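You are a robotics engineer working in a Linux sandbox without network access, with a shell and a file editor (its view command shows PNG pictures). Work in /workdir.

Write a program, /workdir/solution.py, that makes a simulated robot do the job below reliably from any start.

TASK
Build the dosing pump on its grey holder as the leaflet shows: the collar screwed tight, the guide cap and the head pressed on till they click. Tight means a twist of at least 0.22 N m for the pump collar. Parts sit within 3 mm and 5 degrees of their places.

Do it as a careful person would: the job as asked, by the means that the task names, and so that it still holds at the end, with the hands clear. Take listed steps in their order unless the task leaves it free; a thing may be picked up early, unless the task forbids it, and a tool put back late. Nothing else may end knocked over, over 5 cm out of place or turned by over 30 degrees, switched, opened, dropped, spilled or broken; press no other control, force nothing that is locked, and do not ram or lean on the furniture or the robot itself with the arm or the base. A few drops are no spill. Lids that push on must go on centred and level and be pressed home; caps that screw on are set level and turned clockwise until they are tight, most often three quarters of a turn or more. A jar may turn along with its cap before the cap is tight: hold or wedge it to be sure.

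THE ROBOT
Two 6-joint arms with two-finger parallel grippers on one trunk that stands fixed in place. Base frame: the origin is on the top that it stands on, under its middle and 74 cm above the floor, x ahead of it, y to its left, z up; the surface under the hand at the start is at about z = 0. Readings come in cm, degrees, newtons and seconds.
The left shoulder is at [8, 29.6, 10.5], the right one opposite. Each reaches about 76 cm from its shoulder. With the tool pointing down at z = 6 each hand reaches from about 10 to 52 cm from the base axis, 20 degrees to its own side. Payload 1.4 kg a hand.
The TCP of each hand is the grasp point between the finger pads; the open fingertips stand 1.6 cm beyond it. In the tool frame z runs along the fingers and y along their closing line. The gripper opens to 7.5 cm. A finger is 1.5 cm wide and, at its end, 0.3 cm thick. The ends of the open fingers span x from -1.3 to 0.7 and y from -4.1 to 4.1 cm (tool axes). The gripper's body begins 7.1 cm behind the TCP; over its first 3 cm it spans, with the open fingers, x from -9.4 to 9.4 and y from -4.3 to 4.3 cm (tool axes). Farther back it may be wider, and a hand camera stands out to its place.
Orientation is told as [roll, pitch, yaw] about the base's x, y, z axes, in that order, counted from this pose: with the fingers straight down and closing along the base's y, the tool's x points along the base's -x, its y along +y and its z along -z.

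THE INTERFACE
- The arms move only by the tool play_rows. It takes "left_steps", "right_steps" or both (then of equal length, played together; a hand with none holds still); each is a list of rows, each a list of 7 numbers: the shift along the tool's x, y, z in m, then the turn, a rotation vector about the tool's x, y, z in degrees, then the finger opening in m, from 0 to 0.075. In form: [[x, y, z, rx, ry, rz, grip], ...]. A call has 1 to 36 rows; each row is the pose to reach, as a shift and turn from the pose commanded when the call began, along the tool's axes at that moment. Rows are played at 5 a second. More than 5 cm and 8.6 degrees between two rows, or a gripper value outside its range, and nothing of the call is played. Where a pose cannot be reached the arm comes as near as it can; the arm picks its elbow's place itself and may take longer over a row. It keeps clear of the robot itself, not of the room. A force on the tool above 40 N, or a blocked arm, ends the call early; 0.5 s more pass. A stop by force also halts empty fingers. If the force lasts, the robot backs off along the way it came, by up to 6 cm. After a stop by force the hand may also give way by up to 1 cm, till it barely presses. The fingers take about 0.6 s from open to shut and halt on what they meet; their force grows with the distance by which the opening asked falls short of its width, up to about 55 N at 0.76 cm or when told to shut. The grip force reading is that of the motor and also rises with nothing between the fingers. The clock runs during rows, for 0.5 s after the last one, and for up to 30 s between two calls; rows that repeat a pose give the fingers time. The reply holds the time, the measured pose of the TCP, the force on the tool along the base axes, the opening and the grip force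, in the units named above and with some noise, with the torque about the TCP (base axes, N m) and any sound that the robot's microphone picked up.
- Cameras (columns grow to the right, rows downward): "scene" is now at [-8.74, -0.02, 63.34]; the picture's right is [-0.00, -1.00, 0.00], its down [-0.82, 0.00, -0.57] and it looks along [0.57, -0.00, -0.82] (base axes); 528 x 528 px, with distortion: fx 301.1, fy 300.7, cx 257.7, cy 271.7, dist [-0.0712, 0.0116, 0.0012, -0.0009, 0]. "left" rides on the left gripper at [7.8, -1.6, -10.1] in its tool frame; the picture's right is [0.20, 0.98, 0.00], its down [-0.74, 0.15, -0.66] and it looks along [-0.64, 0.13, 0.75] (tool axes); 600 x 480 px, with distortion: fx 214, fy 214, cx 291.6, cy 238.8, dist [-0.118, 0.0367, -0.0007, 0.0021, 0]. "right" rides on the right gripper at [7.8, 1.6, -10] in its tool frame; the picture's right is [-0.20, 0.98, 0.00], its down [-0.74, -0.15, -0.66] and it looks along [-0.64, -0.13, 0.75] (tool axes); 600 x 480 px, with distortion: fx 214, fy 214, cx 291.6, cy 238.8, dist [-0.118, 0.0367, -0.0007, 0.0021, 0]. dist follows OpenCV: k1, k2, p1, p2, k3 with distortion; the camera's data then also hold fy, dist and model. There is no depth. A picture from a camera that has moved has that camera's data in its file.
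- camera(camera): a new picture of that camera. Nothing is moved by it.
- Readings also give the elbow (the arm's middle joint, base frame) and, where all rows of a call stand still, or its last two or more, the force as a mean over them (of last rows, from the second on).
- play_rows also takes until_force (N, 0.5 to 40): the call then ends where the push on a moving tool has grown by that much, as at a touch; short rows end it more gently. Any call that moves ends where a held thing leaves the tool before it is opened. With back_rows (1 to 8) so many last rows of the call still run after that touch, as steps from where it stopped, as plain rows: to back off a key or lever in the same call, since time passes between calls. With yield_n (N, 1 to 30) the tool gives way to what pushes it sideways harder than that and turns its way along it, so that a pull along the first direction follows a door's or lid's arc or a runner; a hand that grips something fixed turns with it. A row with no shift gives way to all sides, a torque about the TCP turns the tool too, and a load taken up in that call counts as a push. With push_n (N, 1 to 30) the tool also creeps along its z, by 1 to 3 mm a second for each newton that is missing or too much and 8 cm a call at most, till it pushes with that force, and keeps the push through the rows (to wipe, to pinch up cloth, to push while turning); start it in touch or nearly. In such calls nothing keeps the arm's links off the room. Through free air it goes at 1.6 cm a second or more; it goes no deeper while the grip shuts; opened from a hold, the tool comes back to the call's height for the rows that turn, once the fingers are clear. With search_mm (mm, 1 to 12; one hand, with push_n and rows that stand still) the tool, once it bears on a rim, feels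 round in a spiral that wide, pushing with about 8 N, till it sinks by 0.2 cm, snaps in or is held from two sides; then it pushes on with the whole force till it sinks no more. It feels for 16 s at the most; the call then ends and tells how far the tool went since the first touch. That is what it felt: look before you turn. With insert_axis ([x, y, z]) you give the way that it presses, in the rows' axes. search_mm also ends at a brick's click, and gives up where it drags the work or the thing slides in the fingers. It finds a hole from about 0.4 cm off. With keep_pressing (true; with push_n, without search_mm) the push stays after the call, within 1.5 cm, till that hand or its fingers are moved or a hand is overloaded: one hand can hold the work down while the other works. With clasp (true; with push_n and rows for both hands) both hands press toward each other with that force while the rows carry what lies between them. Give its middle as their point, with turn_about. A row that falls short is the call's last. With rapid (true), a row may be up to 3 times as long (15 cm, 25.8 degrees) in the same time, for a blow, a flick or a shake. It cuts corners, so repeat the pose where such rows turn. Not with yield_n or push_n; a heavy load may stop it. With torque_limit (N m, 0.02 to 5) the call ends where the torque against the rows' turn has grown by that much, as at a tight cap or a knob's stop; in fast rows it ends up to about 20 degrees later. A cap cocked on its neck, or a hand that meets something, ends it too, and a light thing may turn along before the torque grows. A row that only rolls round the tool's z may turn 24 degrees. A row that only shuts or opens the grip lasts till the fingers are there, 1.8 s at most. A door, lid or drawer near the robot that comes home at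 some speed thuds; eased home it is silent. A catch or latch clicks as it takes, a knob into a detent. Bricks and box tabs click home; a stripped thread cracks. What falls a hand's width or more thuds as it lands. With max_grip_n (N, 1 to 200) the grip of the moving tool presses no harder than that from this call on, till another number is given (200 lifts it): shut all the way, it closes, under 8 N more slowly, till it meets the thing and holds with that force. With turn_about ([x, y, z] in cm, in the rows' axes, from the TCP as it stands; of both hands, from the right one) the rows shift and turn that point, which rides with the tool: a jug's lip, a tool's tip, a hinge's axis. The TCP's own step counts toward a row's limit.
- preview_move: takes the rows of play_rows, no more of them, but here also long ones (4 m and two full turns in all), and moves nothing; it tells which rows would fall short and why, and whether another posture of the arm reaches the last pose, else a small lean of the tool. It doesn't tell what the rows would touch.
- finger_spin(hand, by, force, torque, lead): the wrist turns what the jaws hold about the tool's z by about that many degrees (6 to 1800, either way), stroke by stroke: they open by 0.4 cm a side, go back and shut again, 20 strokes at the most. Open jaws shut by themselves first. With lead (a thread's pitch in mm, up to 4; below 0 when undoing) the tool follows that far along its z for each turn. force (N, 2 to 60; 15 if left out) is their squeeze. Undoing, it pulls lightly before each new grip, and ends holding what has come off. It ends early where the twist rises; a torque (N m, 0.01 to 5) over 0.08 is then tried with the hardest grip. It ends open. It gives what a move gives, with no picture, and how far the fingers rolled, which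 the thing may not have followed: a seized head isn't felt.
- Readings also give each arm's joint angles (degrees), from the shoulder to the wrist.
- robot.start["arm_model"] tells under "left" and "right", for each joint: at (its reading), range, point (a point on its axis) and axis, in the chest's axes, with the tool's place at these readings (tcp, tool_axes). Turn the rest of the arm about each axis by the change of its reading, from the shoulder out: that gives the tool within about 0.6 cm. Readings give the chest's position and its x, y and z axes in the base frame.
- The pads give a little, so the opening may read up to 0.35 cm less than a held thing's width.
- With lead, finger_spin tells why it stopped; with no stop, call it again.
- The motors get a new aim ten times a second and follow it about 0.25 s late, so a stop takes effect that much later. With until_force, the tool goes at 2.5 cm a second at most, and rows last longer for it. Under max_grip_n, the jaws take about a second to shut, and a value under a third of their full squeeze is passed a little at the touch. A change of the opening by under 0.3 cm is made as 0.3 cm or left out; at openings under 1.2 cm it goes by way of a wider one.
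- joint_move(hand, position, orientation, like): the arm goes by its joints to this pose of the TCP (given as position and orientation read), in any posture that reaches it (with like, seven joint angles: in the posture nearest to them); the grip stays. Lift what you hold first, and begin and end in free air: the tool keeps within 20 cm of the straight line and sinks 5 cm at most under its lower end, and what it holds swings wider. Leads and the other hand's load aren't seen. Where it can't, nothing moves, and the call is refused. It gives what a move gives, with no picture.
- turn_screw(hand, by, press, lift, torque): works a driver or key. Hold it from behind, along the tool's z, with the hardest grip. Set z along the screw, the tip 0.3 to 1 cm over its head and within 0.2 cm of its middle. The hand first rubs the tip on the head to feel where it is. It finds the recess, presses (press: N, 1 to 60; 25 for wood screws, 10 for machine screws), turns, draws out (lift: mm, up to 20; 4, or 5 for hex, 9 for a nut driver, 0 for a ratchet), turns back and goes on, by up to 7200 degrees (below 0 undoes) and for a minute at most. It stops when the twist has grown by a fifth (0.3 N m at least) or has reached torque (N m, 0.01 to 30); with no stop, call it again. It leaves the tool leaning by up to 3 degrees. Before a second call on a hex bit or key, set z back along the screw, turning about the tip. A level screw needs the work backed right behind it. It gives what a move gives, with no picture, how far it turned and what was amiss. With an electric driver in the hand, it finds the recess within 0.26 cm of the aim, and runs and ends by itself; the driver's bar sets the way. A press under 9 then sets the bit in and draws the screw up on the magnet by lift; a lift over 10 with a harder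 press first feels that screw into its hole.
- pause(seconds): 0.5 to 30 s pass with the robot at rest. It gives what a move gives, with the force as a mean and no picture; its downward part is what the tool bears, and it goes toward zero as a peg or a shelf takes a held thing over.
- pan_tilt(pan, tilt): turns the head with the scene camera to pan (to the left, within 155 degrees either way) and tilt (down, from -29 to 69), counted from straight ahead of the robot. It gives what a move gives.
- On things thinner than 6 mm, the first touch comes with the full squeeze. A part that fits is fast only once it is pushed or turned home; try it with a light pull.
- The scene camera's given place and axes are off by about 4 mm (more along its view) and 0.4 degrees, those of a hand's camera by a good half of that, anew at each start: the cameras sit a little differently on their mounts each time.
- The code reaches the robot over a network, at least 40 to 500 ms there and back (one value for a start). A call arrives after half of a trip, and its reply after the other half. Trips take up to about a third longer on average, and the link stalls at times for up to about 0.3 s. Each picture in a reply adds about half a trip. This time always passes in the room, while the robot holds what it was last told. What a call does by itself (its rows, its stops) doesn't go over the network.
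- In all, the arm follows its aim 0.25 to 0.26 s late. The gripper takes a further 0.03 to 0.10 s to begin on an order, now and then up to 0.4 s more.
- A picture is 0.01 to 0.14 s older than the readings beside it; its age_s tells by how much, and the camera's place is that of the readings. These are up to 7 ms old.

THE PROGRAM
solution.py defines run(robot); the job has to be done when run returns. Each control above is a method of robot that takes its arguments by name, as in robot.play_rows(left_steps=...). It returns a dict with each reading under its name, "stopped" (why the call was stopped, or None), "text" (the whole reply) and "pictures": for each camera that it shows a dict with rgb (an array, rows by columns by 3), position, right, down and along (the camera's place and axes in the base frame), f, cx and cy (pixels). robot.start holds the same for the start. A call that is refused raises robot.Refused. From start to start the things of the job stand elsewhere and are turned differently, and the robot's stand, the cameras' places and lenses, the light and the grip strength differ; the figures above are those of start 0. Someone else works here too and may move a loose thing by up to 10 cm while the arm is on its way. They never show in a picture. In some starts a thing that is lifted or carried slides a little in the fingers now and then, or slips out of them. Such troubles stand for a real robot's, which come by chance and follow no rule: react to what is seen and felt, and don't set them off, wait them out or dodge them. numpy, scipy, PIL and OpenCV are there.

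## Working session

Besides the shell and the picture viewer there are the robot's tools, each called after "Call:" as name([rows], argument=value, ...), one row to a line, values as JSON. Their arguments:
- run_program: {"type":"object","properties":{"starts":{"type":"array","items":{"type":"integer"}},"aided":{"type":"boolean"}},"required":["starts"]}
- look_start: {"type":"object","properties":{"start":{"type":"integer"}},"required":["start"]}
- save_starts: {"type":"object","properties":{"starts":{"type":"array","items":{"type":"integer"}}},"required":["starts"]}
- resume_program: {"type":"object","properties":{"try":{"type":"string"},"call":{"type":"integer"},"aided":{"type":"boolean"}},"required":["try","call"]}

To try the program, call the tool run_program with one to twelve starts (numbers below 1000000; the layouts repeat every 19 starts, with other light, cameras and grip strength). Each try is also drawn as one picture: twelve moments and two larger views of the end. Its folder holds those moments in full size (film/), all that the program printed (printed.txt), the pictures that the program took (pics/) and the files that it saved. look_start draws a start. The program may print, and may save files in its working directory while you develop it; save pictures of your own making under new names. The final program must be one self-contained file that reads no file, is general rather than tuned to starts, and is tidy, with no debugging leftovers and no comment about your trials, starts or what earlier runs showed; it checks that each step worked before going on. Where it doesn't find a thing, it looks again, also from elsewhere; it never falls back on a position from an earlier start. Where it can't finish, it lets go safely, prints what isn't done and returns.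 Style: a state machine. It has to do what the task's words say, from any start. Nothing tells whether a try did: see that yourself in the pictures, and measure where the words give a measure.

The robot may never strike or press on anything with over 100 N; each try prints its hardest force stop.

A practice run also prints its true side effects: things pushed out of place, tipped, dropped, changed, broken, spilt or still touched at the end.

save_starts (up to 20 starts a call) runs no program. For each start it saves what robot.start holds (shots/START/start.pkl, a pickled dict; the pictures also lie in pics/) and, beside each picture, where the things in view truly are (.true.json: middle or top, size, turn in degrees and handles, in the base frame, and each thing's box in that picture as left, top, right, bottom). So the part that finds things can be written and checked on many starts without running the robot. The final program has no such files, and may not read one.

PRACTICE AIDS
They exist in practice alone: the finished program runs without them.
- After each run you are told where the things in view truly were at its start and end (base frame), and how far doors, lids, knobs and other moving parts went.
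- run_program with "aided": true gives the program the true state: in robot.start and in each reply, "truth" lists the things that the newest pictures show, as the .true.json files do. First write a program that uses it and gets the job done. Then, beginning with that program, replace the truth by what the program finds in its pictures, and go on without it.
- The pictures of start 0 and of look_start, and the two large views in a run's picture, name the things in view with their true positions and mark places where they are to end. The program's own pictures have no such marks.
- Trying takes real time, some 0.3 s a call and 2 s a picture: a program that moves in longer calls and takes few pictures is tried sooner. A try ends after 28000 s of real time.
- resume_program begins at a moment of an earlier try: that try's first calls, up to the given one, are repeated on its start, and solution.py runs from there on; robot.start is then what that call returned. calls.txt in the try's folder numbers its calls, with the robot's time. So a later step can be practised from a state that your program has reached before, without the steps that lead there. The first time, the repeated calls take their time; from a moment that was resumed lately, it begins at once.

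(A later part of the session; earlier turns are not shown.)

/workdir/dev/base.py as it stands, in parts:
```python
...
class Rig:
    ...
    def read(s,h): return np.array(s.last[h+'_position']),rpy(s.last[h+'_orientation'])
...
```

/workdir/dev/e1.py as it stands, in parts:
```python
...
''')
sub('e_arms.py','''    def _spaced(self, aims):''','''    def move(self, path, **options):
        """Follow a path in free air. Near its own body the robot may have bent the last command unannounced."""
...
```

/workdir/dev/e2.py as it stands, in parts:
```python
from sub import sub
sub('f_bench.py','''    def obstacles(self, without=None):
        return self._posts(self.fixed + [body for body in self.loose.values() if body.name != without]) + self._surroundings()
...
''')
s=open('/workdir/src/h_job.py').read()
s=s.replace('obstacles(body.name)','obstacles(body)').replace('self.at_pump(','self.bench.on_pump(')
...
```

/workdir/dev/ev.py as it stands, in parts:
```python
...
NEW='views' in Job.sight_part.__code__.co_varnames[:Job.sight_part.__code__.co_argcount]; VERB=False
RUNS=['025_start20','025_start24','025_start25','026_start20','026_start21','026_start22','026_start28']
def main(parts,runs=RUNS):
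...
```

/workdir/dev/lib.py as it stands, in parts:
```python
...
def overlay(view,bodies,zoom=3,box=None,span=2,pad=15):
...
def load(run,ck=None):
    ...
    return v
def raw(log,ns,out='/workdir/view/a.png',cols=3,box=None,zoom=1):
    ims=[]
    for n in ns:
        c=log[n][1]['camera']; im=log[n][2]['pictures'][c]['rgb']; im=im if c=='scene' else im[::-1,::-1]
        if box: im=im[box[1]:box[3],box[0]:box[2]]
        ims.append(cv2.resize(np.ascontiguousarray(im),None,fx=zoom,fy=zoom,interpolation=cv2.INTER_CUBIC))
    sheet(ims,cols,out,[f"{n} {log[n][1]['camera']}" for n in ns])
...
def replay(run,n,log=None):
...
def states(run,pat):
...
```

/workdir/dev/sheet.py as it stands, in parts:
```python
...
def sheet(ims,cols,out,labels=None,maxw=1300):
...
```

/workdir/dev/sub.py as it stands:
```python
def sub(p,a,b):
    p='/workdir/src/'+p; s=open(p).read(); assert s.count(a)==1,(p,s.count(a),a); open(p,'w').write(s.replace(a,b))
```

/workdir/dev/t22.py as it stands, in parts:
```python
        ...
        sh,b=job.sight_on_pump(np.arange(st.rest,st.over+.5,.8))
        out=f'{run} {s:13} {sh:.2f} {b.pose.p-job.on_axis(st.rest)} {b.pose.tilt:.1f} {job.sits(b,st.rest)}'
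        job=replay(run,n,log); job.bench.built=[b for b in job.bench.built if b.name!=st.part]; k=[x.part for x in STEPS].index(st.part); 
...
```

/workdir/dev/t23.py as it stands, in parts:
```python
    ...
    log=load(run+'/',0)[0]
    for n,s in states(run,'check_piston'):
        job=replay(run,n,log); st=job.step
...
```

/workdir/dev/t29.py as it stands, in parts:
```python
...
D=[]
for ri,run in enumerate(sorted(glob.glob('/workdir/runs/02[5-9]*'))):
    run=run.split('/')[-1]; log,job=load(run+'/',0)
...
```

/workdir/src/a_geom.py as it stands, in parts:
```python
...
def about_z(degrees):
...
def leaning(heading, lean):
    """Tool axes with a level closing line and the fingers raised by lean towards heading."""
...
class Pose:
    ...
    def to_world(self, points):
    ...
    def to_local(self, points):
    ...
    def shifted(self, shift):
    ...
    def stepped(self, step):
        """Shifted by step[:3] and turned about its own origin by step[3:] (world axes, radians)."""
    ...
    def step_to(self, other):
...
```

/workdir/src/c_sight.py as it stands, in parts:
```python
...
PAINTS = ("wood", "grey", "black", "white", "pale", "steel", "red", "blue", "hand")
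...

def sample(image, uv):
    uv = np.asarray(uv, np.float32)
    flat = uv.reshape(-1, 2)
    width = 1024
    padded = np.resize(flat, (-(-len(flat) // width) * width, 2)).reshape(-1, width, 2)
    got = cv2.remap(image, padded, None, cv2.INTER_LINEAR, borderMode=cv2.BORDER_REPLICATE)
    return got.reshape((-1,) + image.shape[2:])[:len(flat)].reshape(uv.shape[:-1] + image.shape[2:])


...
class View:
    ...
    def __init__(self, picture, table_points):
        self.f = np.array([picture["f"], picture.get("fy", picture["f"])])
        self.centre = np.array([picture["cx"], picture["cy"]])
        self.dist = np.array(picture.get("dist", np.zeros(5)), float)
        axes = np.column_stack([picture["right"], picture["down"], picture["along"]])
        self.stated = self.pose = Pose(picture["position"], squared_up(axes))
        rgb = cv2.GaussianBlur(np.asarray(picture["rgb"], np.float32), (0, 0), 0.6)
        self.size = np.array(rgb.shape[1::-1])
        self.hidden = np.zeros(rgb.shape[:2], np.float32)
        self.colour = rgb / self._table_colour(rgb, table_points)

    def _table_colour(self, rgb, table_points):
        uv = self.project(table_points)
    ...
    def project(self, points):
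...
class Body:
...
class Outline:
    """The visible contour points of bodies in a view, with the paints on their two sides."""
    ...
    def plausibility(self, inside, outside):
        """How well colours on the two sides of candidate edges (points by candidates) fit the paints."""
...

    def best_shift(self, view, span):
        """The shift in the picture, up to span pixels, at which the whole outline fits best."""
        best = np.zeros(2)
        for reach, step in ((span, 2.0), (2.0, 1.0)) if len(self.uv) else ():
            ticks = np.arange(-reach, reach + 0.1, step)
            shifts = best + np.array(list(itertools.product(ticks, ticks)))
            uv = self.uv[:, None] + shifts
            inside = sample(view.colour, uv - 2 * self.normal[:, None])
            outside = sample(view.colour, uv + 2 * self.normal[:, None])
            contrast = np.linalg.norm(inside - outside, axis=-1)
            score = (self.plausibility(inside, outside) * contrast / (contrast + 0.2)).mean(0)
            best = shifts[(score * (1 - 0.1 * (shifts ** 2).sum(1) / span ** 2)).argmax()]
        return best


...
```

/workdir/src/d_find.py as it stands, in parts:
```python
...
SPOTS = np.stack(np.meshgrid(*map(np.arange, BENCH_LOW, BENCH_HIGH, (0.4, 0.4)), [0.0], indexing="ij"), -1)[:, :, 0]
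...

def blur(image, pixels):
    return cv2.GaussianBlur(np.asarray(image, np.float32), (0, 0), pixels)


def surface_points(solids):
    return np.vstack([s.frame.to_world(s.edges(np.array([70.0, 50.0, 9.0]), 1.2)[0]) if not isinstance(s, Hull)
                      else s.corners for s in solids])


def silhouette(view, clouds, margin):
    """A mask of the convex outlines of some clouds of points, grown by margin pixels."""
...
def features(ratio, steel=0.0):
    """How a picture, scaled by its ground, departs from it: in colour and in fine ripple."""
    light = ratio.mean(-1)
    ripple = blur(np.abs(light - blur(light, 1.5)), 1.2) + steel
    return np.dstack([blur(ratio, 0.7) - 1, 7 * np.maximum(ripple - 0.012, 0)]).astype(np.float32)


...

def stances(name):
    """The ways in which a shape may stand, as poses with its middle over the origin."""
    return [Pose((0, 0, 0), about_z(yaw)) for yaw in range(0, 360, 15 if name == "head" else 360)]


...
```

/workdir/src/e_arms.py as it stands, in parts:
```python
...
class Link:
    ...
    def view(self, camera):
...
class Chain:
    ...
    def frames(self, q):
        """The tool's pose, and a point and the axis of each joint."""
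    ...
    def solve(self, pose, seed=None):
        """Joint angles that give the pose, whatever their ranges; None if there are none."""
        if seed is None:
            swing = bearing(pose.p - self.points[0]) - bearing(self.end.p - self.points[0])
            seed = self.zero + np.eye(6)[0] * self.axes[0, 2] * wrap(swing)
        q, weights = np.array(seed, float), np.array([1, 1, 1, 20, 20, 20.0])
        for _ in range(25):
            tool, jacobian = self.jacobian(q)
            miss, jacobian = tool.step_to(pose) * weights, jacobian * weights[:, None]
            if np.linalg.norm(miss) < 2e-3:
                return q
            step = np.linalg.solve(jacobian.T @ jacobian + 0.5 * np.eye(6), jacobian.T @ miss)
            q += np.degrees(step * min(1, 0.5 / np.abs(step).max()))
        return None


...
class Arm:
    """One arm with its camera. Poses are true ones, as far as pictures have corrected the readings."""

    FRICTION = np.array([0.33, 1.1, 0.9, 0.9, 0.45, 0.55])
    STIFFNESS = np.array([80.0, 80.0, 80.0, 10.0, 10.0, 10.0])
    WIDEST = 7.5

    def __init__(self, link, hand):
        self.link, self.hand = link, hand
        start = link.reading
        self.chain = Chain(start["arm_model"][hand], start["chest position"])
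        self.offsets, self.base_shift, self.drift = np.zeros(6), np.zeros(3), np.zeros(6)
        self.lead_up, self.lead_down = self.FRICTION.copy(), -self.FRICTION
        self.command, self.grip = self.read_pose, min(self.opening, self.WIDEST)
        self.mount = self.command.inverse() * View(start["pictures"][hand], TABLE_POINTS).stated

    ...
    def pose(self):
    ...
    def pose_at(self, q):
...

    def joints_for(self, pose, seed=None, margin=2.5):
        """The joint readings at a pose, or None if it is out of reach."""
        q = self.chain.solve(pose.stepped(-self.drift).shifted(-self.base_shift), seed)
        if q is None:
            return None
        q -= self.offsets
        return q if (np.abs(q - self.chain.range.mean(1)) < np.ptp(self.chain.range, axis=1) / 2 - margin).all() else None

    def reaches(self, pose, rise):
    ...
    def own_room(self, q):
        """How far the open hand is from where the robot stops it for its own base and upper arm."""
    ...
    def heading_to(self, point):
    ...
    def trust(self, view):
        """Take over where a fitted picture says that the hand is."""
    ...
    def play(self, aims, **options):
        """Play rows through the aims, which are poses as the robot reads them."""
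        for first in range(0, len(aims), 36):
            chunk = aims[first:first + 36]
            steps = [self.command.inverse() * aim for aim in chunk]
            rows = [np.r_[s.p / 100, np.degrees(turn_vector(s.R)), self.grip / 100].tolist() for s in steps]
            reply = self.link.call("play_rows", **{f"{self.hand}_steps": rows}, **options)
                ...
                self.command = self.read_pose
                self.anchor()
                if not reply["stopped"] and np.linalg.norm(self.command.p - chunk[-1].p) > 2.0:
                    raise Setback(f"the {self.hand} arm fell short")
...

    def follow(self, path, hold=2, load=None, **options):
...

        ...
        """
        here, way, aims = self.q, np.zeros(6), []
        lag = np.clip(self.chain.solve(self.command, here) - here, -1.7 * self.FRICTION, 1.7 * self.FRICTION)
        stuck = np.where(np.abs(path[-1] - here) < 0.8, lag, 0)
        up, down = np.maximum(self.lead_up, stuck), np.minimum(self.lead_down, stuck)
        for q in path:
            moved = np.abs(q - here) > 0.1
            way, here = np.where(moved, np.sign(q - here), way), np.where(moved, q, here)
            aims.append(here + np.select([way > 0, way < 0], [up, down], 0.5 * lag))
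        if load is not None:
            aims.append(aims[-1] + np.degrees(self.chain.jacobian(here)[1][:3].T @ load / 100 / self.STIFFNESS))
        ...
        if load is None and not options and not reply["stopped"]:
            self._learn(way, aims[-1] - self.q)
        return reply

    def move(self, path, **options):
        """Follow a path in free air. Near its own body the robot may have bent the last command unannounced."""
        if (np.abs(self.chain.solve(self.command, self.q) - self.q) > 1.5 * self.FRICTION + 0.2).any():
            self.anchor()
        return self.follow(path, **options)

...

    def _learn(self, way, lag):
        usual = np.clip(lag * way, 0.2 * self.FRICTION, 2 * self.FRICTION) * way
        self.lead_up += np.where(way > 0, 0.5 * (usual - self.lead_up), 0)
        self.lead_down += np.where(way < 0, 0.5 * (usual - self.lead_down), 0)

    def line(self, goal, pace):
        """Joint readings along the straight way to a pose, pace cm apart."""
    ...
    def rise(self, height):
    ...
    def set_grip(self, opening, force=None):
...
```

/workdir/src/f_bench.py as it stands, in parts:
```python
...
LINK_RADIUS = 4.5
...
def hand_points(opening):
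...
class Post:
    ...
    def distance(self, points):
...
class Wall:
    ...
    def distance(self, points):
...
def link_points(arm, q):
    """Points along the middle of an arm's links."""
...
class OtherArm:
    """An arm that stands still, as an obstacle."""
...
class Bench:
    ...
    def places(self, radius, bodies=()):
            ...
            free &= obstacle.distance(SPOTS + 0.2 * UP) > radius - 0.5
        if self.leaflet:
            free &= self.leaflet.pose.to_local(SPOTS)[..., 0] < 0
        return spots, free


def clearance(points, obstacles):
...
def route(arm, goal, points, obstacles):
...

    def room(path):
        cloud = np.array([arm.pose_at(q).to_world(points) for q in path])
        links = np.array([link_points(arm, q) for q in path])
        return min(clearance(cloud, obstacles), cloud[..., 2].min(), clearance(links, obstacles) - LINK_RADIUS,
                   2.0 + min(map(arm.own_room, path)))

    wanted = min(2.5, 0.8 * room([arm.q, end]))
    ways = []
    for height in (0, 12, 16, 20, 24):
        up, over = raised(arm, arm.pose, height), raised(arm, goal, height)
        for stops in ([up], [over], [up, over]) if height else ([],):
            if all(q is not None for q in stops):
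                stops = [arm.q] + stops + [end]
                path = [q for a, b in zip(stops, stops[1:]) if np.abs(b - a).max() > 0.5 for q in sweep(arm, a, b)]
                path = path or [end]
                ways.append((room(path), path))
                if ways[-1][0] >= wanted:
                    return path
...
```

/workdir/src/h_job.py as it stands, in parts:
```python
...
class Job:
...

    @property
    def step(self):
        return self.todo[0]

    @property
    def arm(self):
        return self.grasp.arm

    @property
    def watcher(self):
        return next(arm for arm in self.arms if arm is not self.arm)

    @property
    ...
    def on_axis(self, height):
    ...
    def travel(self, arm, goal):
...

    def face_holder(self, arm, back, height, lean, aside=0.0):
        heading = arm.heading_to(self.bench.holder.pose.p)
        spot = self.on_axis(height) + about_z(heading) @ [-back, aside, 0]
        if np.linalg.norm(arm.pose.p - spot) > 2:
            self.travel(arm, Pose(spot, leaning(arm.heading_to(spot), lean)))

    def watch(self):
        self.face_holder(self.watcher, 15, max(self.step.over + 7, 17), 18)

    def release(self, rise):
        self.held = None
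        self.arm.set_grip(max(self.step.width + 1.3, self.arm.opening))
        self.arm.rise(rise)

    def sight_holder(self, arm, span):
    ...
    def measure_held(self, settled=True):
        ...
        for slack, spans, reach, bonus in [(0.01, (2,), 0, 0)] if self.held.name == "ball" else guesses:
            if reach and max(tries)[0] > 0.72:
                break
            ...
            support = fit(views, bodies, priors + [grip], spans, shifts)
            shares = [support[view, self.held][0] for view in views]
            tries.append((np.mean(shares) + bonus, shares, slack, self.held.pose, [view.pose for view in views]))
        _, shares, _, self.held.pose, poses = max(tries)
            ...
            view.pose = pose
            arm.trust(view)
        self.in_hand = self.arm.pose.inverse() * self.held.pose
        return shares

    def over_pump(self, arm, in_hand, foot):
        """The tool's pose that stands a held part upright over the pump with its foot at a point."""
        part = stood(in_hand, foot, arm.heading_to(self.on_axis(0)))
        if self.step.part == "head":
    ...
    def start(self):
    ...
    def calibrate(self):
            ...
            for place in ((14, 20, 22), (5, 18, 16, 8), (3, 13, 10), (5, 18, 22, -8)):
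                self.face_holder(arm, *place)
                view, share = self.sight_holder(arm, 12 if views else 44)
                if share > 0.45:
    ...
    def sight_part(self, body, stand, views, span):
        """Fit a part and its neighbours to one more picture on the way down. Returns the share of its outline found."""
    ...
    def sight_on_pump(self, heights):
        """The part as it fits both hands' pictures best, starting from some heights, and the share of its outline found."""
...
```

```bash
cd /workdir/dev && cat > /tmp/e3.py <<'EOF'
from sub import sub
E='e_arms.py'
sub(E,'''        """Joint angles that give the pose, whatever their ranges; None if there are none."""''','''        """Joint angles, whatever their ranges, that give the pose or come near it."""''')
sub(E,'''            if np.linalg.norm(miss) < 2e-3:
                return q
''','''            if np.linalg.norm(miss) < 2e-3:
                break
''')
sub(E,'''            q += np.degrees(step * min(1, 0.5 / np.abs(step).max()))
        return None
''','''            q += np.degrees(step * min(1, 0.5 / np.abs(step).max()))
        return q
''')
sub(E,'''        q = self.chain.solve(pose.stepped(-self.drift).shifted(-self.base_shift), seed)
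        if q is None:
            return None
        q -= self.offsets
        return q if (np.abs(q - self.chain.range.mean(1)) < np.ptp(self.chain.range, axis=1) / 2 - margin).all() else None
''','''        q = self.chain.solve(pose.stepped(-self.drift).shifted(-self.base_shift), seed) - self.offsets
        low, high = self.chain.range.T
        there = np.abs(self.pose_at(q).step_to(pose)).max() < 0.003
        return q if there and (q > low + margin).all() and (q < high - margin).all() else None
''')
sub(E,'''    FRICTION = np.array([0.33, 1.1, 0.9, 0.9, 0.45, 0.55])
''','''    # Degrees by which each joint trails its command: unloaded, and for each cm of lever that the hand's weight has.
    FRICTION = np.array([0.33, 0.03, 0.07, 0.72, 0.47, 0.5])
    LOAD_FRICTION = np.array([0.0, 0.035, 0.035, 0.038, 0.0, 0.0])
    SAG = np.array([0.0, -0.08, -0.16, -0.05, 0.0, 0.0])
''')
sub(E,'''        self.lead_up, self.lead_down = self.FRICTION.copy(), -self.FRICTION
''','''        self.learnt = np.zeros(6)
''')
sub(E,'''        here, way, aims = self.q, np.zeros(6), []
        lag = np.clip(self.chain.solve(self.command, here) - here, -1.7 * self.FRICTION, 1.7 * self.FRICTION)
        stuck = np.where(np.abs(path[-1] - here) < 0.8, lag, 0)
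        up, down = np.maximum(self.lead_up, stuck), np.minimum(self.lead_down, stuck)
        for q in path:
            moved = np.abs(q - here) > 0.1
            way, here = np.where(moved, np.sign(q - here), way), np.where(moved, q, here)
            aims.append(here + np.select([way > 0, way < 0], [up, down], 0.5 * lag))
''','''        here, way, aims = self.q, np.zeros(6), []
        lag = np.clip(self.lag, -self.friction(here) - 0.6, self.friction(here) + 0.6)
        stuck = np.where(np.abs(path[-1] - here) < 0.8, lag, 0)
        for q in path:
            moved = np.abs(q - here) > 0.1
            way, here = np.where(moved, np.sign(q - here), way), np.where(moved, q, here)
            aims.append(here + self.SAG + np.where(way, way * np.maximum(self.friction(q), way * stuck), 0.5 * lag))
''')
sub(E,'''            self._learn(way, aims[-1] - self.q)
''','''            self.learnt += 0.15 * np.clip(way * self.lag - self.friction(here), -0.4, 0.4) * np.abs(way)
''')
sub(E,'''        if (np.abs(self.chain.solve(self.command, self.q) - self.q) > 1.5 * self.FRICTION + 0.2).any():
''','''        if (np.abs(self.lag) > self.friction(self.q) + 0.7).any():
''')
sub(E,'''    def _learn(self, way, lag):
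        usual = np.clip(lag * way, 0.2 * self.FRICTION, 2 * self.FRICTION) * way
        self.lead_up += np.where(way > 0, 0.5 * (usual - self.lead_up), 0)
        self.lead_down += np.where(way < 0, 0.5 * (usual - self.lead_down), 0)

''','')
sub(E,'''    def joints_for(self''','''    @property
    def lag(self):
        """How far friction holds each joint from its command."""
        q = self.q
        return self.chain.solve(self.command, q) - q - self.SAG

    def friction(self, q):
        tool, pivots, axes = self.chain.frames(q)
        levers = (np.cross(tool.to_world([0, 0, -10]) - pivots, UP) * axes).sum(1)
        return self.FRICTION + self.LOAD_FRICTION * np.abs(levers) + np.clip(self.learnt, -0.25, 0.35)

    def joints_for(self''')
sub(E,'''            chunk = aims[first:first + 36]
''','''            chunk, start = aims[first:first + 36], self.command
''')
sub(E,'''                if not reply["stopped"] and np.linalg.norm(self.command.p - chunk[-1].p) > 2.0:''','''                if not reply["stopped"] and min(np.linalg.norm(p - chunk[-1].p) for p in (start.p, self.command.p)) > 2.0:''')
F='f_bench.py'
sub(F,'''        if self.leaflet:
            free &= self.leaflet.pose.to_local(SPOTS)[..., 0] < 0
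''','''        if self.leaflet:
            beyond, aside, _ = np.moveaxis(self.leaflet.pose.to_local(SPOTS), -1, 0)
            free &= (beyond < 0) | (np.abs(aside) > 24)
''')
sub(F,'''        links = np.array([link_points(arm, q) for q in path])
        return min(clearance(cloud, obstacles), cloud[..., 2].min(), clearance(links, obstacles) - LINK_RADIUS,
                   2.0 + min(map(arm.own_room, path)))

    wanted = min(2.5, 0.8 * room([arm.q, end]))
    ways = []
''','''        links = np.array([link_points(arm, q) for q in path])
        rooms = [np.minimum(each.distance(cloud).min(1), each.distance(links).min(1) - LINK_RADIUS) for each in obstacles]
        return np.min(rooms + [cloud[..., 2].min(1), [2.0 + arm.own_room(q) for q in path]], axis=0)

    def spare(path):
        """The least room beyond what is wanted, which is less only near tight ends."""
        away = np.linalg.norm([arm.pose_at(q).p - [arm.pose.p, goal.p] for q in path], axis=-1)
        return (room(path) - np.minimum(2.5, (at_ends - 0.3 + 0.3 * away).min(1))).min()

    at_ends, ways = room([arm.q, end]), []
''')
sub(F,'''                ways.append((room(path), path))
                if ways[-1][0] >= wanted:''','''                ways.append((spare(path), path))
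                if ways[-1][0] >= 0:''')
J='h_job.py'
sub(J,'''    def face_holder(self, arm, back, height, lean, aside=0.0):
        heading = arm.heading_to(self.bench.holder.pose.p)
        spot = self.on_axis(height) + about_z(heading) @ [-back, aside, 0]
        if np.linalg.norm(arm.pose.p - spot) > 2:
            self.travel(arm, Pose(spot, leaning(arm.heading_to(spot), lean)))

    def watch(self):
        self.face_holder(self.watcher, 15, max(self.step.over + 7, 17), 18)

    def release(self, rise):
        self.held = None
        self.arm.set_grip(max(self.step.width + 1.3, self.arm.opening))
        self.arm.rise(rise)
''','''    def facing_holder(self, arm, back, height, lean, aside=0.0):
        spot = self.on_axis(height) + about_z(arm.heading_to(self.bench.holder.pose.p)) @ [-back, aside, 0]
        return Pose(spot, leaning(arm.heading_to(spot), lean))

    def watch(self):
        """Bring the idle hand's camera as near to the pump as the working hand leaves room for."""
        watcher, worker = self.watcher, OtherArm(self.arm, self.arm.q)
        for back in np.arange(15, 21.0):
            goal = self.facing_holder(watcher, back, max(self.step.over + 7, 17), 18)
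            if clearance(goal.to_world(hand_points(watcher.opening)), [worker]) > 1.8 + 0.3 * self.setbacks:
                break
        if np.linalg.norm(watcher.pose.p - goal.p) > 1.5:
            self.travel(watcher, goal)

    def release(self):
        """Open the hand and lift it clear of the part."""
        self.held = None
        self.arm.set_grip(max(self.step.width + 1.3, self.arm.opening))
        self.arm.rise(height_of(self.step.part) - self.step.tip + 2.5)
''')
sub(J,'''                self.face_holder(arm, *place)
''','''                self.travel(arm, self.facing_holder(arm, *place))
''')
sub('d_find.py','''def stances(name):''','''def height_of(name):
    return surface_points(SHAPES[name])[:, 2].max()


def stances(name):''')
EOF
PYTHONPATH=. python /tmp/e3.py; cd ../runs; grep -v "slide err\|nudge err\|anchor" 027_start30/out.txt | sed -n '/find_spring/,/carry_spring/p' | cut -c1-150 | grep -v "==\|grip"; grep -v "slide err\|nudge err\|anchor" 027_start37/out.txt | sed -n '/find_spring/,/carry_spring/p;/find_collar/,/carry_collar/p' | cut -c1-150| grep -v "== .*\(find\|appr\|reco\)\|grip"
```

```text
  scan 1 cap(22,-25) head(46,-28) coll(31,-17) pist(27,17) spri(47,12)
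  grasp left [-23.59  22.     4.8    0.  ] radial -24
  part [47.38 12.1  -0.  ] sup 0.33 toolerr [-0.42  0.03  4.29] true [47.7, 12.0, 1.5] tilt 0 z [0.0, 3.0]
  part [47.37 12.11 -0.  ] sup 0.27 toolerr [0.   0.01 1.79] true [47.7, 12.0, 1.5] tilt 0 z [0.0, 3.0]
spring: it is not where it was seen
  scan 1 cap(22,-25) head(46,-28) coll(31,-17) pist(27,17) spri(49,12)
  grasp left [ 7.66 22.    4.8   0.  ] radial -23
  part [47.49 11.95 -0.  ] sup 0.23 toolerr [1.66 0.52 4.85] true [47.7, 12.0, 1.5] tilt 0 z [0.0, 3.0]
spring: it is not where it was seen
  scan 1 cap(22,-25) head(46,-28) coll(31,-17) pist(27,17)
  scan 9 cap(22,-25) head(46,-28) coll(31,-17) pist(27,17) spri(48,14)
  grasp left [-21.5  22.    4.8   0. ] radial -22
  part [47.38 12.08 -0.  ] sup 0.29 toolerr [0.25 1.58 5.04] true [47.7, 12.0, 1.5] tilt 0 z [0.0, 3.0]
spring: it is not where it was seen
  scan 1 cap(22,-25) head(46,-28) coll(31,-17) pist(27,17)
  scan 9 cap(22,-25) head(46,-28) coll(31,-17) pist(27,17) spri(46,12)
  grasp left [-54.43  22.     4.8    0.  ] radial -24
  part [47.39 12.05 -0.  ] sup 0.42 toolerr [-1.74  0.09  5.34] true [47.7, 12.0, 1.5] tilt 0 z [0.0, 3.0]
  part [47.44 12.14 -0.  ] sup 0.50 toolerr [-0.03 -0.17  2.43] true [47.7, 12.0, 1.5] tilt 0 z [0.0, 3.0]
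  part [47.46 12.12 -0.  ] sup 0.35 toolerr [0.15 0.1  0.96] true [47.7, 12.0, 1.5] tilt 0 z [0.0, 3.0]
  part [47.41 12.13 -0.  ] sup 0.54 toolerr [0.13 0.06 0.01] true [47.7, 12.0, 1.5] tilt 0 z [0.0, 3.0]
  scan 1 cap(44,-3) head(44,-24) coll(28,-18) pist(42,-10) spri(28,-9)
  grasp right [43.35 22.    4.8   0.  ] radial 43
== 202 t=316.5 cpu=69 pick_spring
  part [27.92 -8.92  0.  ] sup 0.17 toolerr [ 0.1  -0.6   4.67] true [28.2, -9.0, 1.5] tilt 0 z [0.0, 3.0]
spring: it is not where it was seen
  scan 1 cap(44,-3) head(44,-24) coll(28,-18) pist(42,-10)
== 207 t=322.9 cpu=72 look_around_spring
  scan 9 cap(44,-3) head(44,-24) coll(28,-18) pist(42,-10) spri(29,-10)
  grasp right [10.15 22.    4.8   0.  ] radial 41
== 230 t=369.9 cpu=83 pick_spring
  part [28.13 -9.48 -0.  ] sup 0.64 toolerr [ 0.77 -0.92  4.8 ] true [28.2, -9.0, 1.5] tilt 0 z [0.0, 3.0]
  part [28.12 -9.47  0.  ] sup 0.51 toolerr [ 0.03 -0.02  2.06] true [28.2, -9.0, 1.5] tilt 0 z [0.0, 3.0]
  part [28.13 -9.49 -0.  ] sup 0.54 toolerr [-0.01 -0.07  0.59] true [28.2, -9.0, 1.5] tilt 0 z [0.0, 3.0]
  part [28.12 -9.48 -0.01] sup 0.47 toolerr [-0.05 -0.01 -0.03] true [28.2, -9.0, 1.5] tilt 0 z [0.0, 3.0]
== 239 t=382.6 cpu=85 carry_spring
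  scan 1 cap(44,-3) head(44,-24) coll(28,-18)
  grasp right [29.  27.   7.5  0. ] radial 29
== 323 t=505.1 cpu=109 pick_collar
  part [ 27.6 -18.    0. ] sup 0.00 toolerr [-0.01 -0.05  4.35] true [24.7, -26.5, 1.1] tilt 0 z [0.0, 2.1]
collar: it is not where it was seen
  scan 1 cap(44,-3) head(44,-24) coll(24,-27)
  grasp right [-36.41  27.     7.5    0.  ] radial 10
== 330 t=516.9 cpu=112 pick_collar
  part [ 24.73 -27.05  -0.  ] sup 0.95 toolerr [-0.22  0.06  4.51] true [24.7, -26.5, 1.1] tilt 0 z [0.0, 2.1]
  part [ 24.72 -27.04  -0.  ] sup 0.95 toolerr [0.01 0.02 1.88] true [24.7, -26.5, 1.1] tilt 0 z [0.0, 2.1]
  part [ 24.72 -27.03  -0.  ] sup 0.90 toolerr [0.1  0.04 0.73] true [24.7, -26.5, 1.1] tilt 0 z [0.0, 2.1]
  part [ 24.73 -27.03  -0.  ] sup 0.78 toolerr [-0.01  0.01  0.04] true [24.7, -26.5, 1.1] tilt 0 z [0.0, 2.1]
== 340 t=528.8 cpu=113 carry_collar
```

```bash
cd /workdir/dev && cat > t31.py <<'EOF'
from lib import *
ims=[];lab=[]
for run in ['027_start30','027_start37','027_start23','027_start35','027_start46','027_start45']:
    log=load(run+'/',0)[0]
    for n,s in states(run,'pick_spring')[:1]:
        job=replay(run,n,log); body=job.bench.loose['spring']; stand=body.pose; views=[]
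        for a in job.arms: a.learnt=np.zeros(6)
        sh=job.sight_part(body,stand,views,24); v=views[0]
        c=v.project(body.pose.p+1.5*UP).astype(int); box=np.r_[c-38,c+38]
        im=np.clip(v.colour*150,0,255).astype(np.uint8)
        ims+=[cv2.resize(im[box[1]:box[3],box[0]:box[2]],None,fx=4,fy=4,interpolation=cv2.INTER_CUBIC)[::-1,::-1],overlay(v,[body],4,box)]; lab+=[run[9:],f'{sh:.2f}']
sheet(ims,4,'/workdir/view/a.png',lab)
EOF
python t31.py
```

```text
(no output)
```

View /workdir/view/a.png

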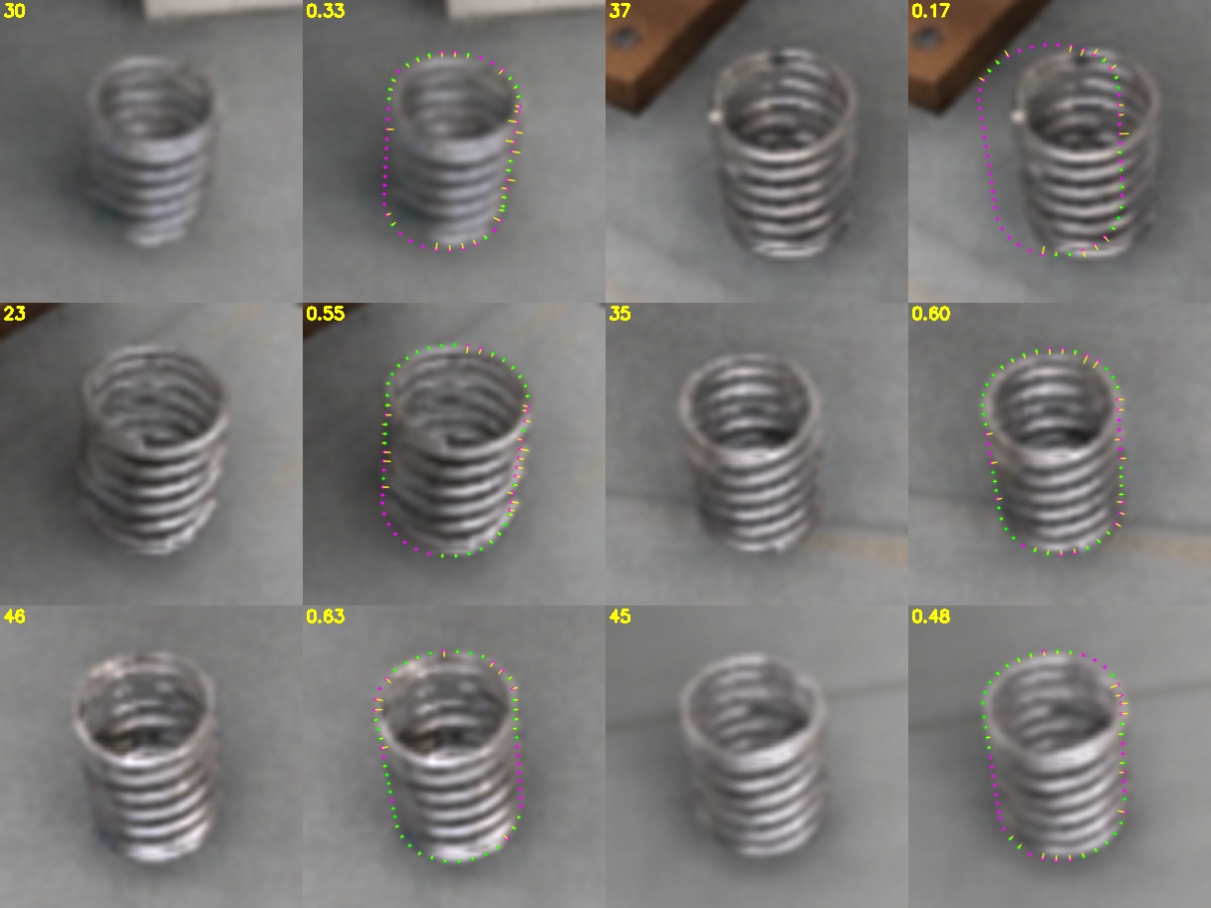

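```bash
cd /workdir/dev && cat > /tmp/e4.py <<'EOF'
from sub import sub
C='c_sight.py'
sub(C,'''def sample(image, uv):''','''def blur(image, pixels):
    return cv2.GaussianBlur(np.asarray(image, np.float32), (0, 0), pixels)


def ripple_of(colour):
    light = colour.mean(-1)
    return blur(np.abs(light - blur(light, 1.5)), 1.2)


def sample(image, uv):''')
sub('d_find.py','''def blur(image, pixels):
    return cv2.GaussianBlur(np.asarray(image, np.float32), (0, 0), pixels)


''','')
sub('d_find.py','''    light = ratio.mean(-1)
    ripple = blur(np.abs(light - blur(light, 1.5)), 1.2) + steel
    return np.dstack([blur(ratio, 0.7) - 1, 7 * np.maximum(ripple - 0.012, 0)]).astype(np.float32)''','''    return np.dstack([blur(ratio, 0.7) - 1, 7 * np.maximum(ripple_of(ratio) + steel - 0.012, 0)]).astype(np.float32)''')
sub(C,'''        self.colour = rgb / self._table_colour(rgb, table_points)
''','''        self.colour = rgb / self._table_colour(rgb, table_points)
        self.ripple = ripple_of(self.colour)
''')
sub(C,'''    def best_shift(self, view, span):''','''    def roughening(self, view, uv):
        """How much rougher the picture is inside than outside of places on a steel outline (points by places)."""
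        inside, outside = (sample(view.ripple, uv + pixels * self.normal[:, None]) for pixels in (-2.5, 4))
        return (inside - outside) / (inside + outside + 0.006) * (self.inner[:, None] == PAINTS.index("steel"))

    def best_shift(self, view, span):''')
sub(C,'''            score = (self.plausibility(inside, outside) * contrast / (contrast + 0.2)).mean(0)
''','''            score = (self.plausibility(inside, outside) * contrast / (contrast + 0.2) + 2 * self.roughening(view, uv)).mean(0)
''')
EOF
PYTHONPATH=. python /tmp/e4.py; cat > t31.py <<'EOF'
from lib import *
ims=[];lab=[]
part=sys.argv[1]
for run in sorted(glob.glob('/workdir/runs/02[5-9]*')):
    run=run.split('/')[-1]; S=states(run,'pick_'+part)[:1]
    if not S: continue
    log=load(run+'/',0)[0]
    for n,s in S:
        job=replay(run,n,log); body=job.bench.loose[part]; stand=body.pose; views=[]; body.solids=SHAPES[part]
        for a in job.arms: a.learnt=np.zeros(6)
        sh=job.sight_part(body,stand,views,24); v=views[0]
        o=Outline(v,[body]); r=o.roughening(v,o.uv[:,None])
        c=v.project(body.pose.p+1.3*UP).astype(int); box=np.r_[c-36,c+36]
        far=[]
        for d in itertools.product((-5,5),(-5,5)):
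            b=Body(part,body.pose.shifted([*d,0])); o=Outline(v,[b])
            if len(o.uv)>5: s_=o.best_shift(v,24); far.append((o.roughening(v,o.uv[:,None]+s_)>.25).mean())
        ims+=[overlay(v,[body],2.7,box)]; lab+=[f'{run[1:3]}/{run[9:]} {sh:.2f} {(r>.25).mean():.2f} {max(far):.2f}']
sheet(ims,6,'/workdir/view/a.png',lab)
EOF
python t31.py spring
```

```text
(no output)
```

View /workdir/view/a.png

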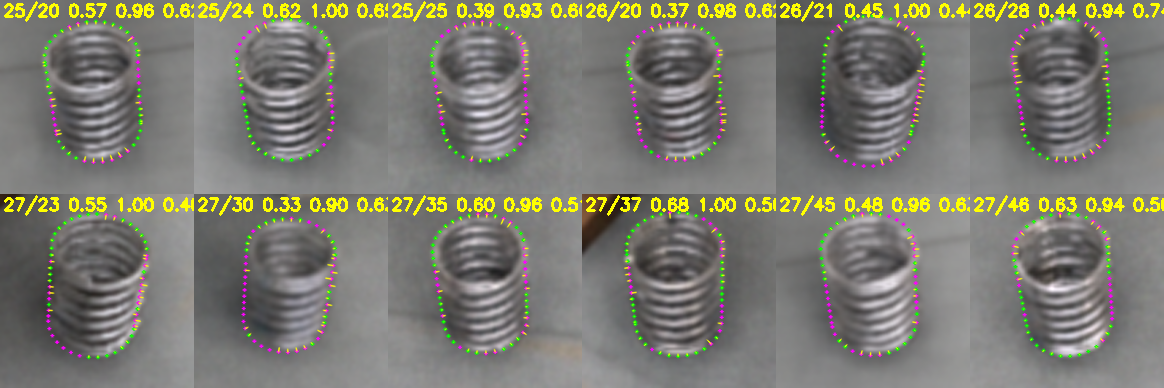

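```bash
cd /workdir/dev && cat > /tmp/e5.py <<'EOF'
from sub import sub
sub('h_job.py','''        arm.trust(view)
        return support[view, body][0]

    def pick''','''        arm.trust(view)
        if body.solids[0].paint == "steel":
            outline = Outline(view, [body])
            return np.sum(outline.roughening(view, outline.uv[:, None]) > 0.25) / max(len(outline.uv), 8) - 0.4
        return support[view, body][0]

    def pick''')
EOF
PYTHONPATH=. python /tmp/e5.py; python - <<'EOF'
import re
s=open('ev.py').read()
s=s.replace("RUNS=['025_start20','025_start24','025_start25','026_start20','026_start21','026_start22','026_start28']","RUNS=[r.split('/')[-1] for r in sorted(glob.glob('/workdir/runs/02[5-9]*')+glob.glob('/workdir/runs/03*'))]")
s=s.replace("    log=load(run+'/',0)[0]; S=states(run,r'\\w+'); rows=[]","    S=states(run,r'\\w+'); rows=[]\n    if not any(s=='pick_'+p for n,s in S for p in parts): return rows\n    log=load(run+'/',0)[0]")
open('ev.py','w').write(s)
EOF
OMP_NUM_THREADS=1 timeout 560 python ev.py ball spring cage
```

```text
2520 spring pick [-0.3  0.1  0.2] 0.46 xy [0.4 0.1 0.1 0.  0.  0.1 0.1 0.1 0.1] z [-0.2  0.   0.   0.   0.  -0.1 -0.1 -0.2 -0.2]
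2621 ball pick [0.4 0.  0.2] 0.56 xy [0.4 0.4 0.4 0.3 0.3 0.4 0.3] z [-0.2 -0.2 -0.3 -0.2 -0.2 -0.3 -0.2]
2525 cage pick [ 0.1 -0.2  0.5] 0.87 xy [0.1 0.1 0.2 0.1 0.1 0.2 0.1] z [-0.1 -0.1 -0.1 -0.1 -0.  -0.1 -0.2]
2628 ball pick [0.4 0.1 0. ] 0.56 xy [0.4 0.4 0.4 0.4 0.4] z [-0.2 -0.2 -0.1 -0.1 -0.2]
2525 spring pick [-0.   0.1  0.6] 0.52 xy [0.1 0.1 0.1 0.2 0.1 0.2 0.2] z [-0.1 -0.1 -0.1 -0.  -0.1 -0.2 -0.1]
2620 spring pick [-0.2  0.1  0.4] 0.53 xy [0.4 0.4 0.4 0.1 0.1 0.2] z [-0.2 -0.1 -0.1 -0.   0.  -0. ]
2730 spring pick [0.5 0.1 0.1] 0.42 xy [0.1 0.1 0.  0.  0.1 0.1 0. ] z [-0.1 -0.1 -0.1 -0.1 -0.2 -0.2 -0.2]
2737 cage pick [ 0.  -0.   0.2] 0.52 xy [0.  0.  0.1 0.  0.  0. ] z [ 0.1  0.   0.1  0.1  0.1 -1.2]
ball    n12 pick 0.22/0.48 xy 0.17/0.42 z 0.14/0.37
spring  n12 pick 0.29/0.58 xy 0.11/0.44 z 0.16/0.24
cage    n12 pick 0.29/0.49 xy 0.08/0.20 z 0.20/1.23
```

```bash
cd /workdir/runs; grep -v "slide err\|nudge err\|anchor" 027_start37/out.txt | sed -n '/align_cage/,/done_cage/p' | cut -c1-190; cat ../dev/slides.py | head -30; cd ../dev; python slides.py 027 2>&1 | tail -30
```

```text
== 176 t=273.2 cpu=55 align_cage
  held [-0.09 -0.01 13.05] tilt 0.2 yaw 62 sup [0.49 0.69] in [0.58 0.02 2.34] o 2.87 F [-3.4, 3.1, -3.3] true [32.9, 0.0, 13.9] tilt 0 z [13.0, 14.8]
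  held [-0.09  0.03 11.25] tilt 0.8 yaw 63 sup [0.51 0.7 ] in [0.58 0.02 2.3 ] o 2.87 F [2.8, -2.8, 0.6] true [32.9, 0.0, 12.1] tilt 0 z [11.2, 13.0]
  held [ 0.06 -0.04 10.39] tilt 0.4 yaw 63 sup [0.56 0.71] in [0.59 0.02 2.3 ] o 2.87 F [3.0, -2.8, 2.2] true [33.0, -0.1, 11.2] tilt 1 z [10.3, 12.1]
  held [ 0.04  0.01 10.36] tilt 0.6 yaw 63 sup [0.52 0.76] in [0.59 0.02 2.3 ] o 2.87 F [2.8, -1.8, 1.9] true [33.0, 0.0, 11.2] tilt 1 z [10.3, 12.1]
== 187 t=284.4 cpu=62 insert_cage
  held [0.01 0.04 9.76] tilt 1.4 yaw 63 sup [0.22 0.5 ] in [0.59 0.01 2.3 ] o 2.87 F [-0.8, 1.4, -0.4] true [33.0, 0.0, 10.6] tilt 1 z [9.7, 11.5]
  held [-0.04  0.    8.47] tilt 2.0 yaw 64 sup [0.27 1.  ] in [ 1.08 -0.05  3.45] o 2.87 F [2.8, -1.3, 3.4] true [33.0, 0.0, 10.6] tilt 1 z [9.6, 11.5]
== 193 t=291.9 cpu=66 let_go_cage
  grip (4.25,) 4.26 0.1
== 195 t=297.1 cpu=66 peek_cage
  inside cage
== 199 t=305.1 cpu=66 done_cage
from lib import *
import re
Step.__new__.__defaults__=(0,0,0,0)
for d in sorted(sum((glob.glob(f'/workdir/runs/{a}*') for a in sys.argv[1].split(',')),[])):
    out=[]; prev=None
    for l in open(d+'/out.txt'):
        m=re.match(r'== (\d+) t=(\S+) cpu=\S+ (\w+)_(\w*)',l)
        if m:
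            n,t,st,part=m.groups()
            if st=='carry': prev=pickle.load(open(f'{d}/ck/{n}.pkl','rb'))[0].in_hand.p
        m=re.match(r'  held .* in \[(.*?)\]',l)
        if m:
            p=np.array(m.group(1).split(),float)
            if np.linalg.norm(p-prev)>.3: out.append(f'{part[:4]}@{st[:3]}{n}:{(p-prev).round(1)}')
            prev=p
    print(d.split('/')[-1],*out)
027_start23 gask@ali41:[-0.4  0.   0. ] barr@ali71:[-0.2 -0.  -0.3]
027_start29
027_start30 spri@ali298:[-0.4  0.   0. ]
027_start31
027_start33
027_start34 gask@ali48:[0.3 0.  0.1]
027_start35 barr@ali82:[0.4 0.  1. ]
027_start36
027_start37 cage@ins187:[ 0.5 -0.1  1.2] head@ali523:[-0.1  0.   0.4]
027_start41
027_start45 spri@ali209:[ 0.2 -0.  -0.3]
027_start46 gask@ali43:[-0.3  0.1  0. ]
```

```bash
cd /workdir/dev && cat > /tmp/e6.py <<'EOF'
from sub import sub
sub('h_job.py','''            shares = [support[view, self.held][0] for view in views]
''','''            shares = [(share * count + 2.5) / (count + 8) for share, count in (support[view, self.held] for view in views)]
''')
sub('h_job.py','''            if reach and max(tries)[0] > 0.72:''','''            if reach and max(tries)[0] > 0.68:''')
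EOF
PYTHONPATH=. python /tmp/e6.py; cat t22.py; cat > t32.py <<'EOF'
from lib import *
ims=[];lab=[]
for run in ['026_start21','027_start45','027_start35','025_start25']:
    log=load(run+'/',0)[0]; n=states(run,'check_piston')[0][0]
    job=replay(run,n,log); V=[]
    for a in job.arms: a.learnt=np.zeros(6)
    look=Arm.look
    def L(s): V.append(look(s)); return V[-1]
    Arm.look=L; job.link.robot.job=job
    share,body=job.sight_on_pump([7.85]); Arm.look=look
    for v in V:
        c=v.project(job.on_axis(12.5)).astype(int); h=75 if v is V[0] else 50; box=np.r_[np.maximum(c-h,0),c+h]
        ims+=[overlay(v,[b for b in job.bench.fixed]+[body,v.fingers],150/h,box)]; lab+=[f'{run[1:3]}/{run[9:]} {share:.2f}']
sheet(ims,4,'/workdir/view/a.png',lab)
EOF
python t32.py
```

```text
from lib import *
for run in sys.argv[1:]:
    log=load(run+'/',0)[0]
    for n,s in states(run,"check_(?:piston|barrel)"):
        job=replay(run,n,log); st=job.step
        job.bench.built=[b for b in job.bench.built if b.name!=st.part]
        sh,b=job.sight_on_pump(np.arange(st.rest,st.over+.5,.8))
        out=f'{run} {s:13} {sh:.2f} {b.pose.p-job.on_axis(st.rest)} {b.pose.tilt:.1f} {job.sits(b,st.rest)}'
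        job=replay(run,n,log); job.bench.built=[b for b in job.bench.built if b.name!=st.part]; k=[x.part for x in STEPS].index(st.part); 
        if st.part!='head':
            job.bench.built.append(b); job.todo=[x for x in STEPS[k+1:] if x.rest]; st=job.step
            sh,b=job.sight_on_pump(np.arange(st.rest,st.over+.5,.8)); out+=f'   absent {st.part} {sh:.2f} z{b.pose.p[2]:.1f}'
        print(out)
```

View /workdir/view/a.png

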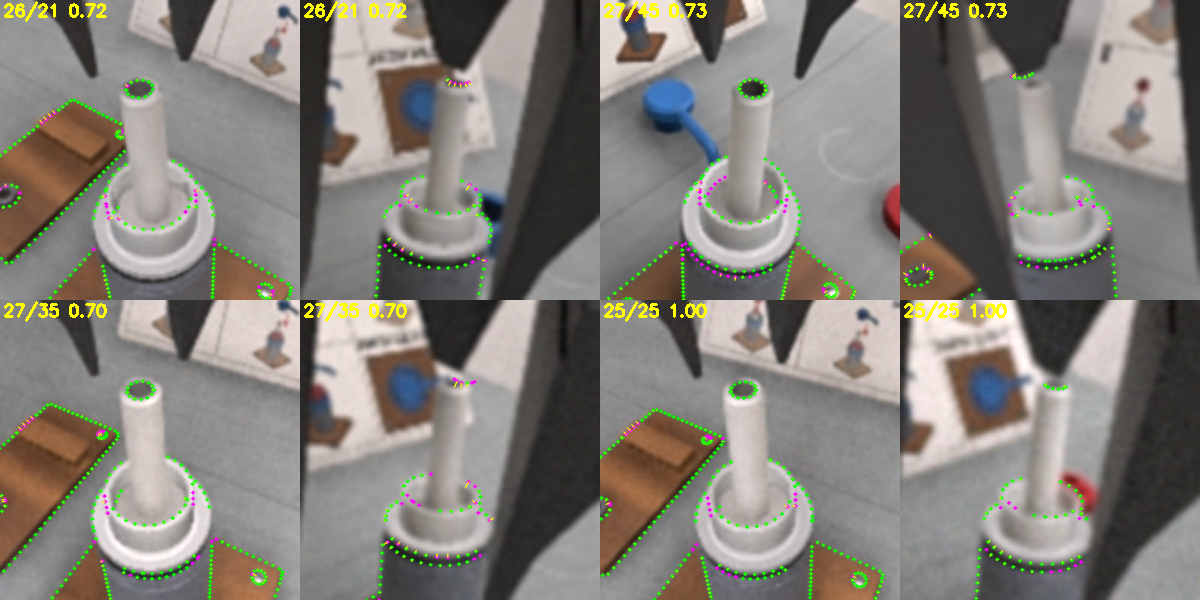

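```bash
cd /workdir/runs; grep -v "nudge err\|anchor" 027_start35/out.txt | sed -n '/pick_barrel/,/done_barrel/p' | cut -c1-190 | head -24; cd ../dev; OMP_NUM_THREADS=1 timeout 560 python ev.py barrel
```

```text
== 71 t=123.5 cpu=29 pick_barrel
  part [36.7  18.12 -0.  ] sup 0.84 toolerr [0.61 0.24 4.59] true [36.4, 17.4, 4.2] tilt 0 z [0.0, 8.4]
     slide err [ 0.12  0.01 -0.07]
  part [36.72 18.13  0.  ] sup 0.92 toolerr [ 0.09 -0.05  1.9 ] true [36.4, 17.4, 4.2] tilt 0 z [0.0, 8.4]
     slide err [ 0.03 -0.02 -0.05]
  part [36.73 18.13  0.  ] sup 0.93 toolerr [ 0.04 -0.02  0.66] true [36.4, 17.4, 4.2] tilt 0 z [0.0, 8.4]
     slide err [-0.04 -0.02 -0.12]
  part [36.74 18.14 -0.  ] sup 0.93 toolerr [-0.02 -0.   -0.13] true [36.4, 17.4, 4.2] tilt 0 z [0.0, 8.4]
  grip (0, 25) 3.51 20.8
     slide err [-0.09  0.04 -0.23]
== 80 t=136.0 cpu=31 carry_barrel
== 82 t=142.7 cpu=31 align_barrel
  held [-0.14  0.04  9.92] tilt 0.9 yaw -32 sup [0.84 0.79] in [3.3  0.05 9.41] o 3.43 F [-3.0, 4.1, -3.8] true [32.8, -4.9, 14.1] tilt 1 z [9.8, 18.3]
     slide err [0.07 0.13 0.01]
  held [-0.1  -0.03  9.64] tilt 0.1 yaw -32 sup [0.83 0.8 ] in [3.31 0.06 9.41] o 3.43 F [-4.1, 4.9, -4.5] true [32.9, -5.0, 13.8] tilt 0 z [9.6, 18.0]
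     slide err [-0.05 -0.07 -0.39]
  held [-0.12 -0.    8.23] tilt 0.6 yaw -31 sup [0.87 0.85] in [3.3  0.06 9.41] o 3.43 F [3.0, -5.2, 3.2] true [32.9, -5.0, 12.4] tilt 1 z [8.1, 16.6]
  held [-0.04  0.05  8.  ] tilt 1.0 yaw -31 sup [0.87 0.8 ] in [3.33 0.05 9.39] o 3.43 F [-0.1, -0.7, -0.8] true [33.0, -5.0, 12.2] tilt 1 z [7.9, 16.4]
  held [ 0.04 -0.05  8.02] tilt 0.7 yaw -31 sup [0.85 0.9 ] in [3.31 0.06 9.4 ] o 3.43 F [0.8, -1.1, 1.0] true [33.1, -5.1, 12.2] tilt 1 z [8.0, 16.4]
== 98 t=157.1 cpu=36 insert_barrel
  held [ 0.05 -0.06  8.  ] tilt 0.6 yaw -31 sup [0.86 0.86] in [3.32 0.05 9.4 ] o 3.43 F [-1.9, 3.2, 0.1] true [33.1, -5.1, 12.2] tilt 1 z [7.9, 16.4]
     slide err [-0.02 -0.04 -0.26]
  held [-0.09  0.03  5.95] tilt 1.0 yaw -31 sup [0.87 0.81] in [3.32 0.05 9.38] o 3.43 F [3.7, -4.4, 2.9] true [33.0, -5.0, 10.1] tilt 1 z [5.9, 14.4]
     slide err [-0.09  0.    0.08]
2521 barrel pick [-0.4  0.1 -0.8] 0.59 xy [0.  0.  0.1 0.  0.1] z [ 0.   0.  -0.   0.  -0.1]
2622 barrel pick [-0.3 -0.1  0.3] 0.86 xy [0.3 0.2 0.2 0.2 0.1 0.2 0.2 0.2 0.1] z [-0.1 -0.1 -0.1 -0.1 -0.1 -0.1 -0.1 -0.2  0. ]
2735 barrel pick [-0.4 -0.  -1. ] 0.84 xy [0.  0.  0.  0.  0.1 0.  0.1 0. ] z [ 0.   0.   0.  -0.   0.   0.   0.1  0. ]
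barrel  n14 pick 0.30/1.09 xy 0.07/0.29 z 0.11/0.19
```

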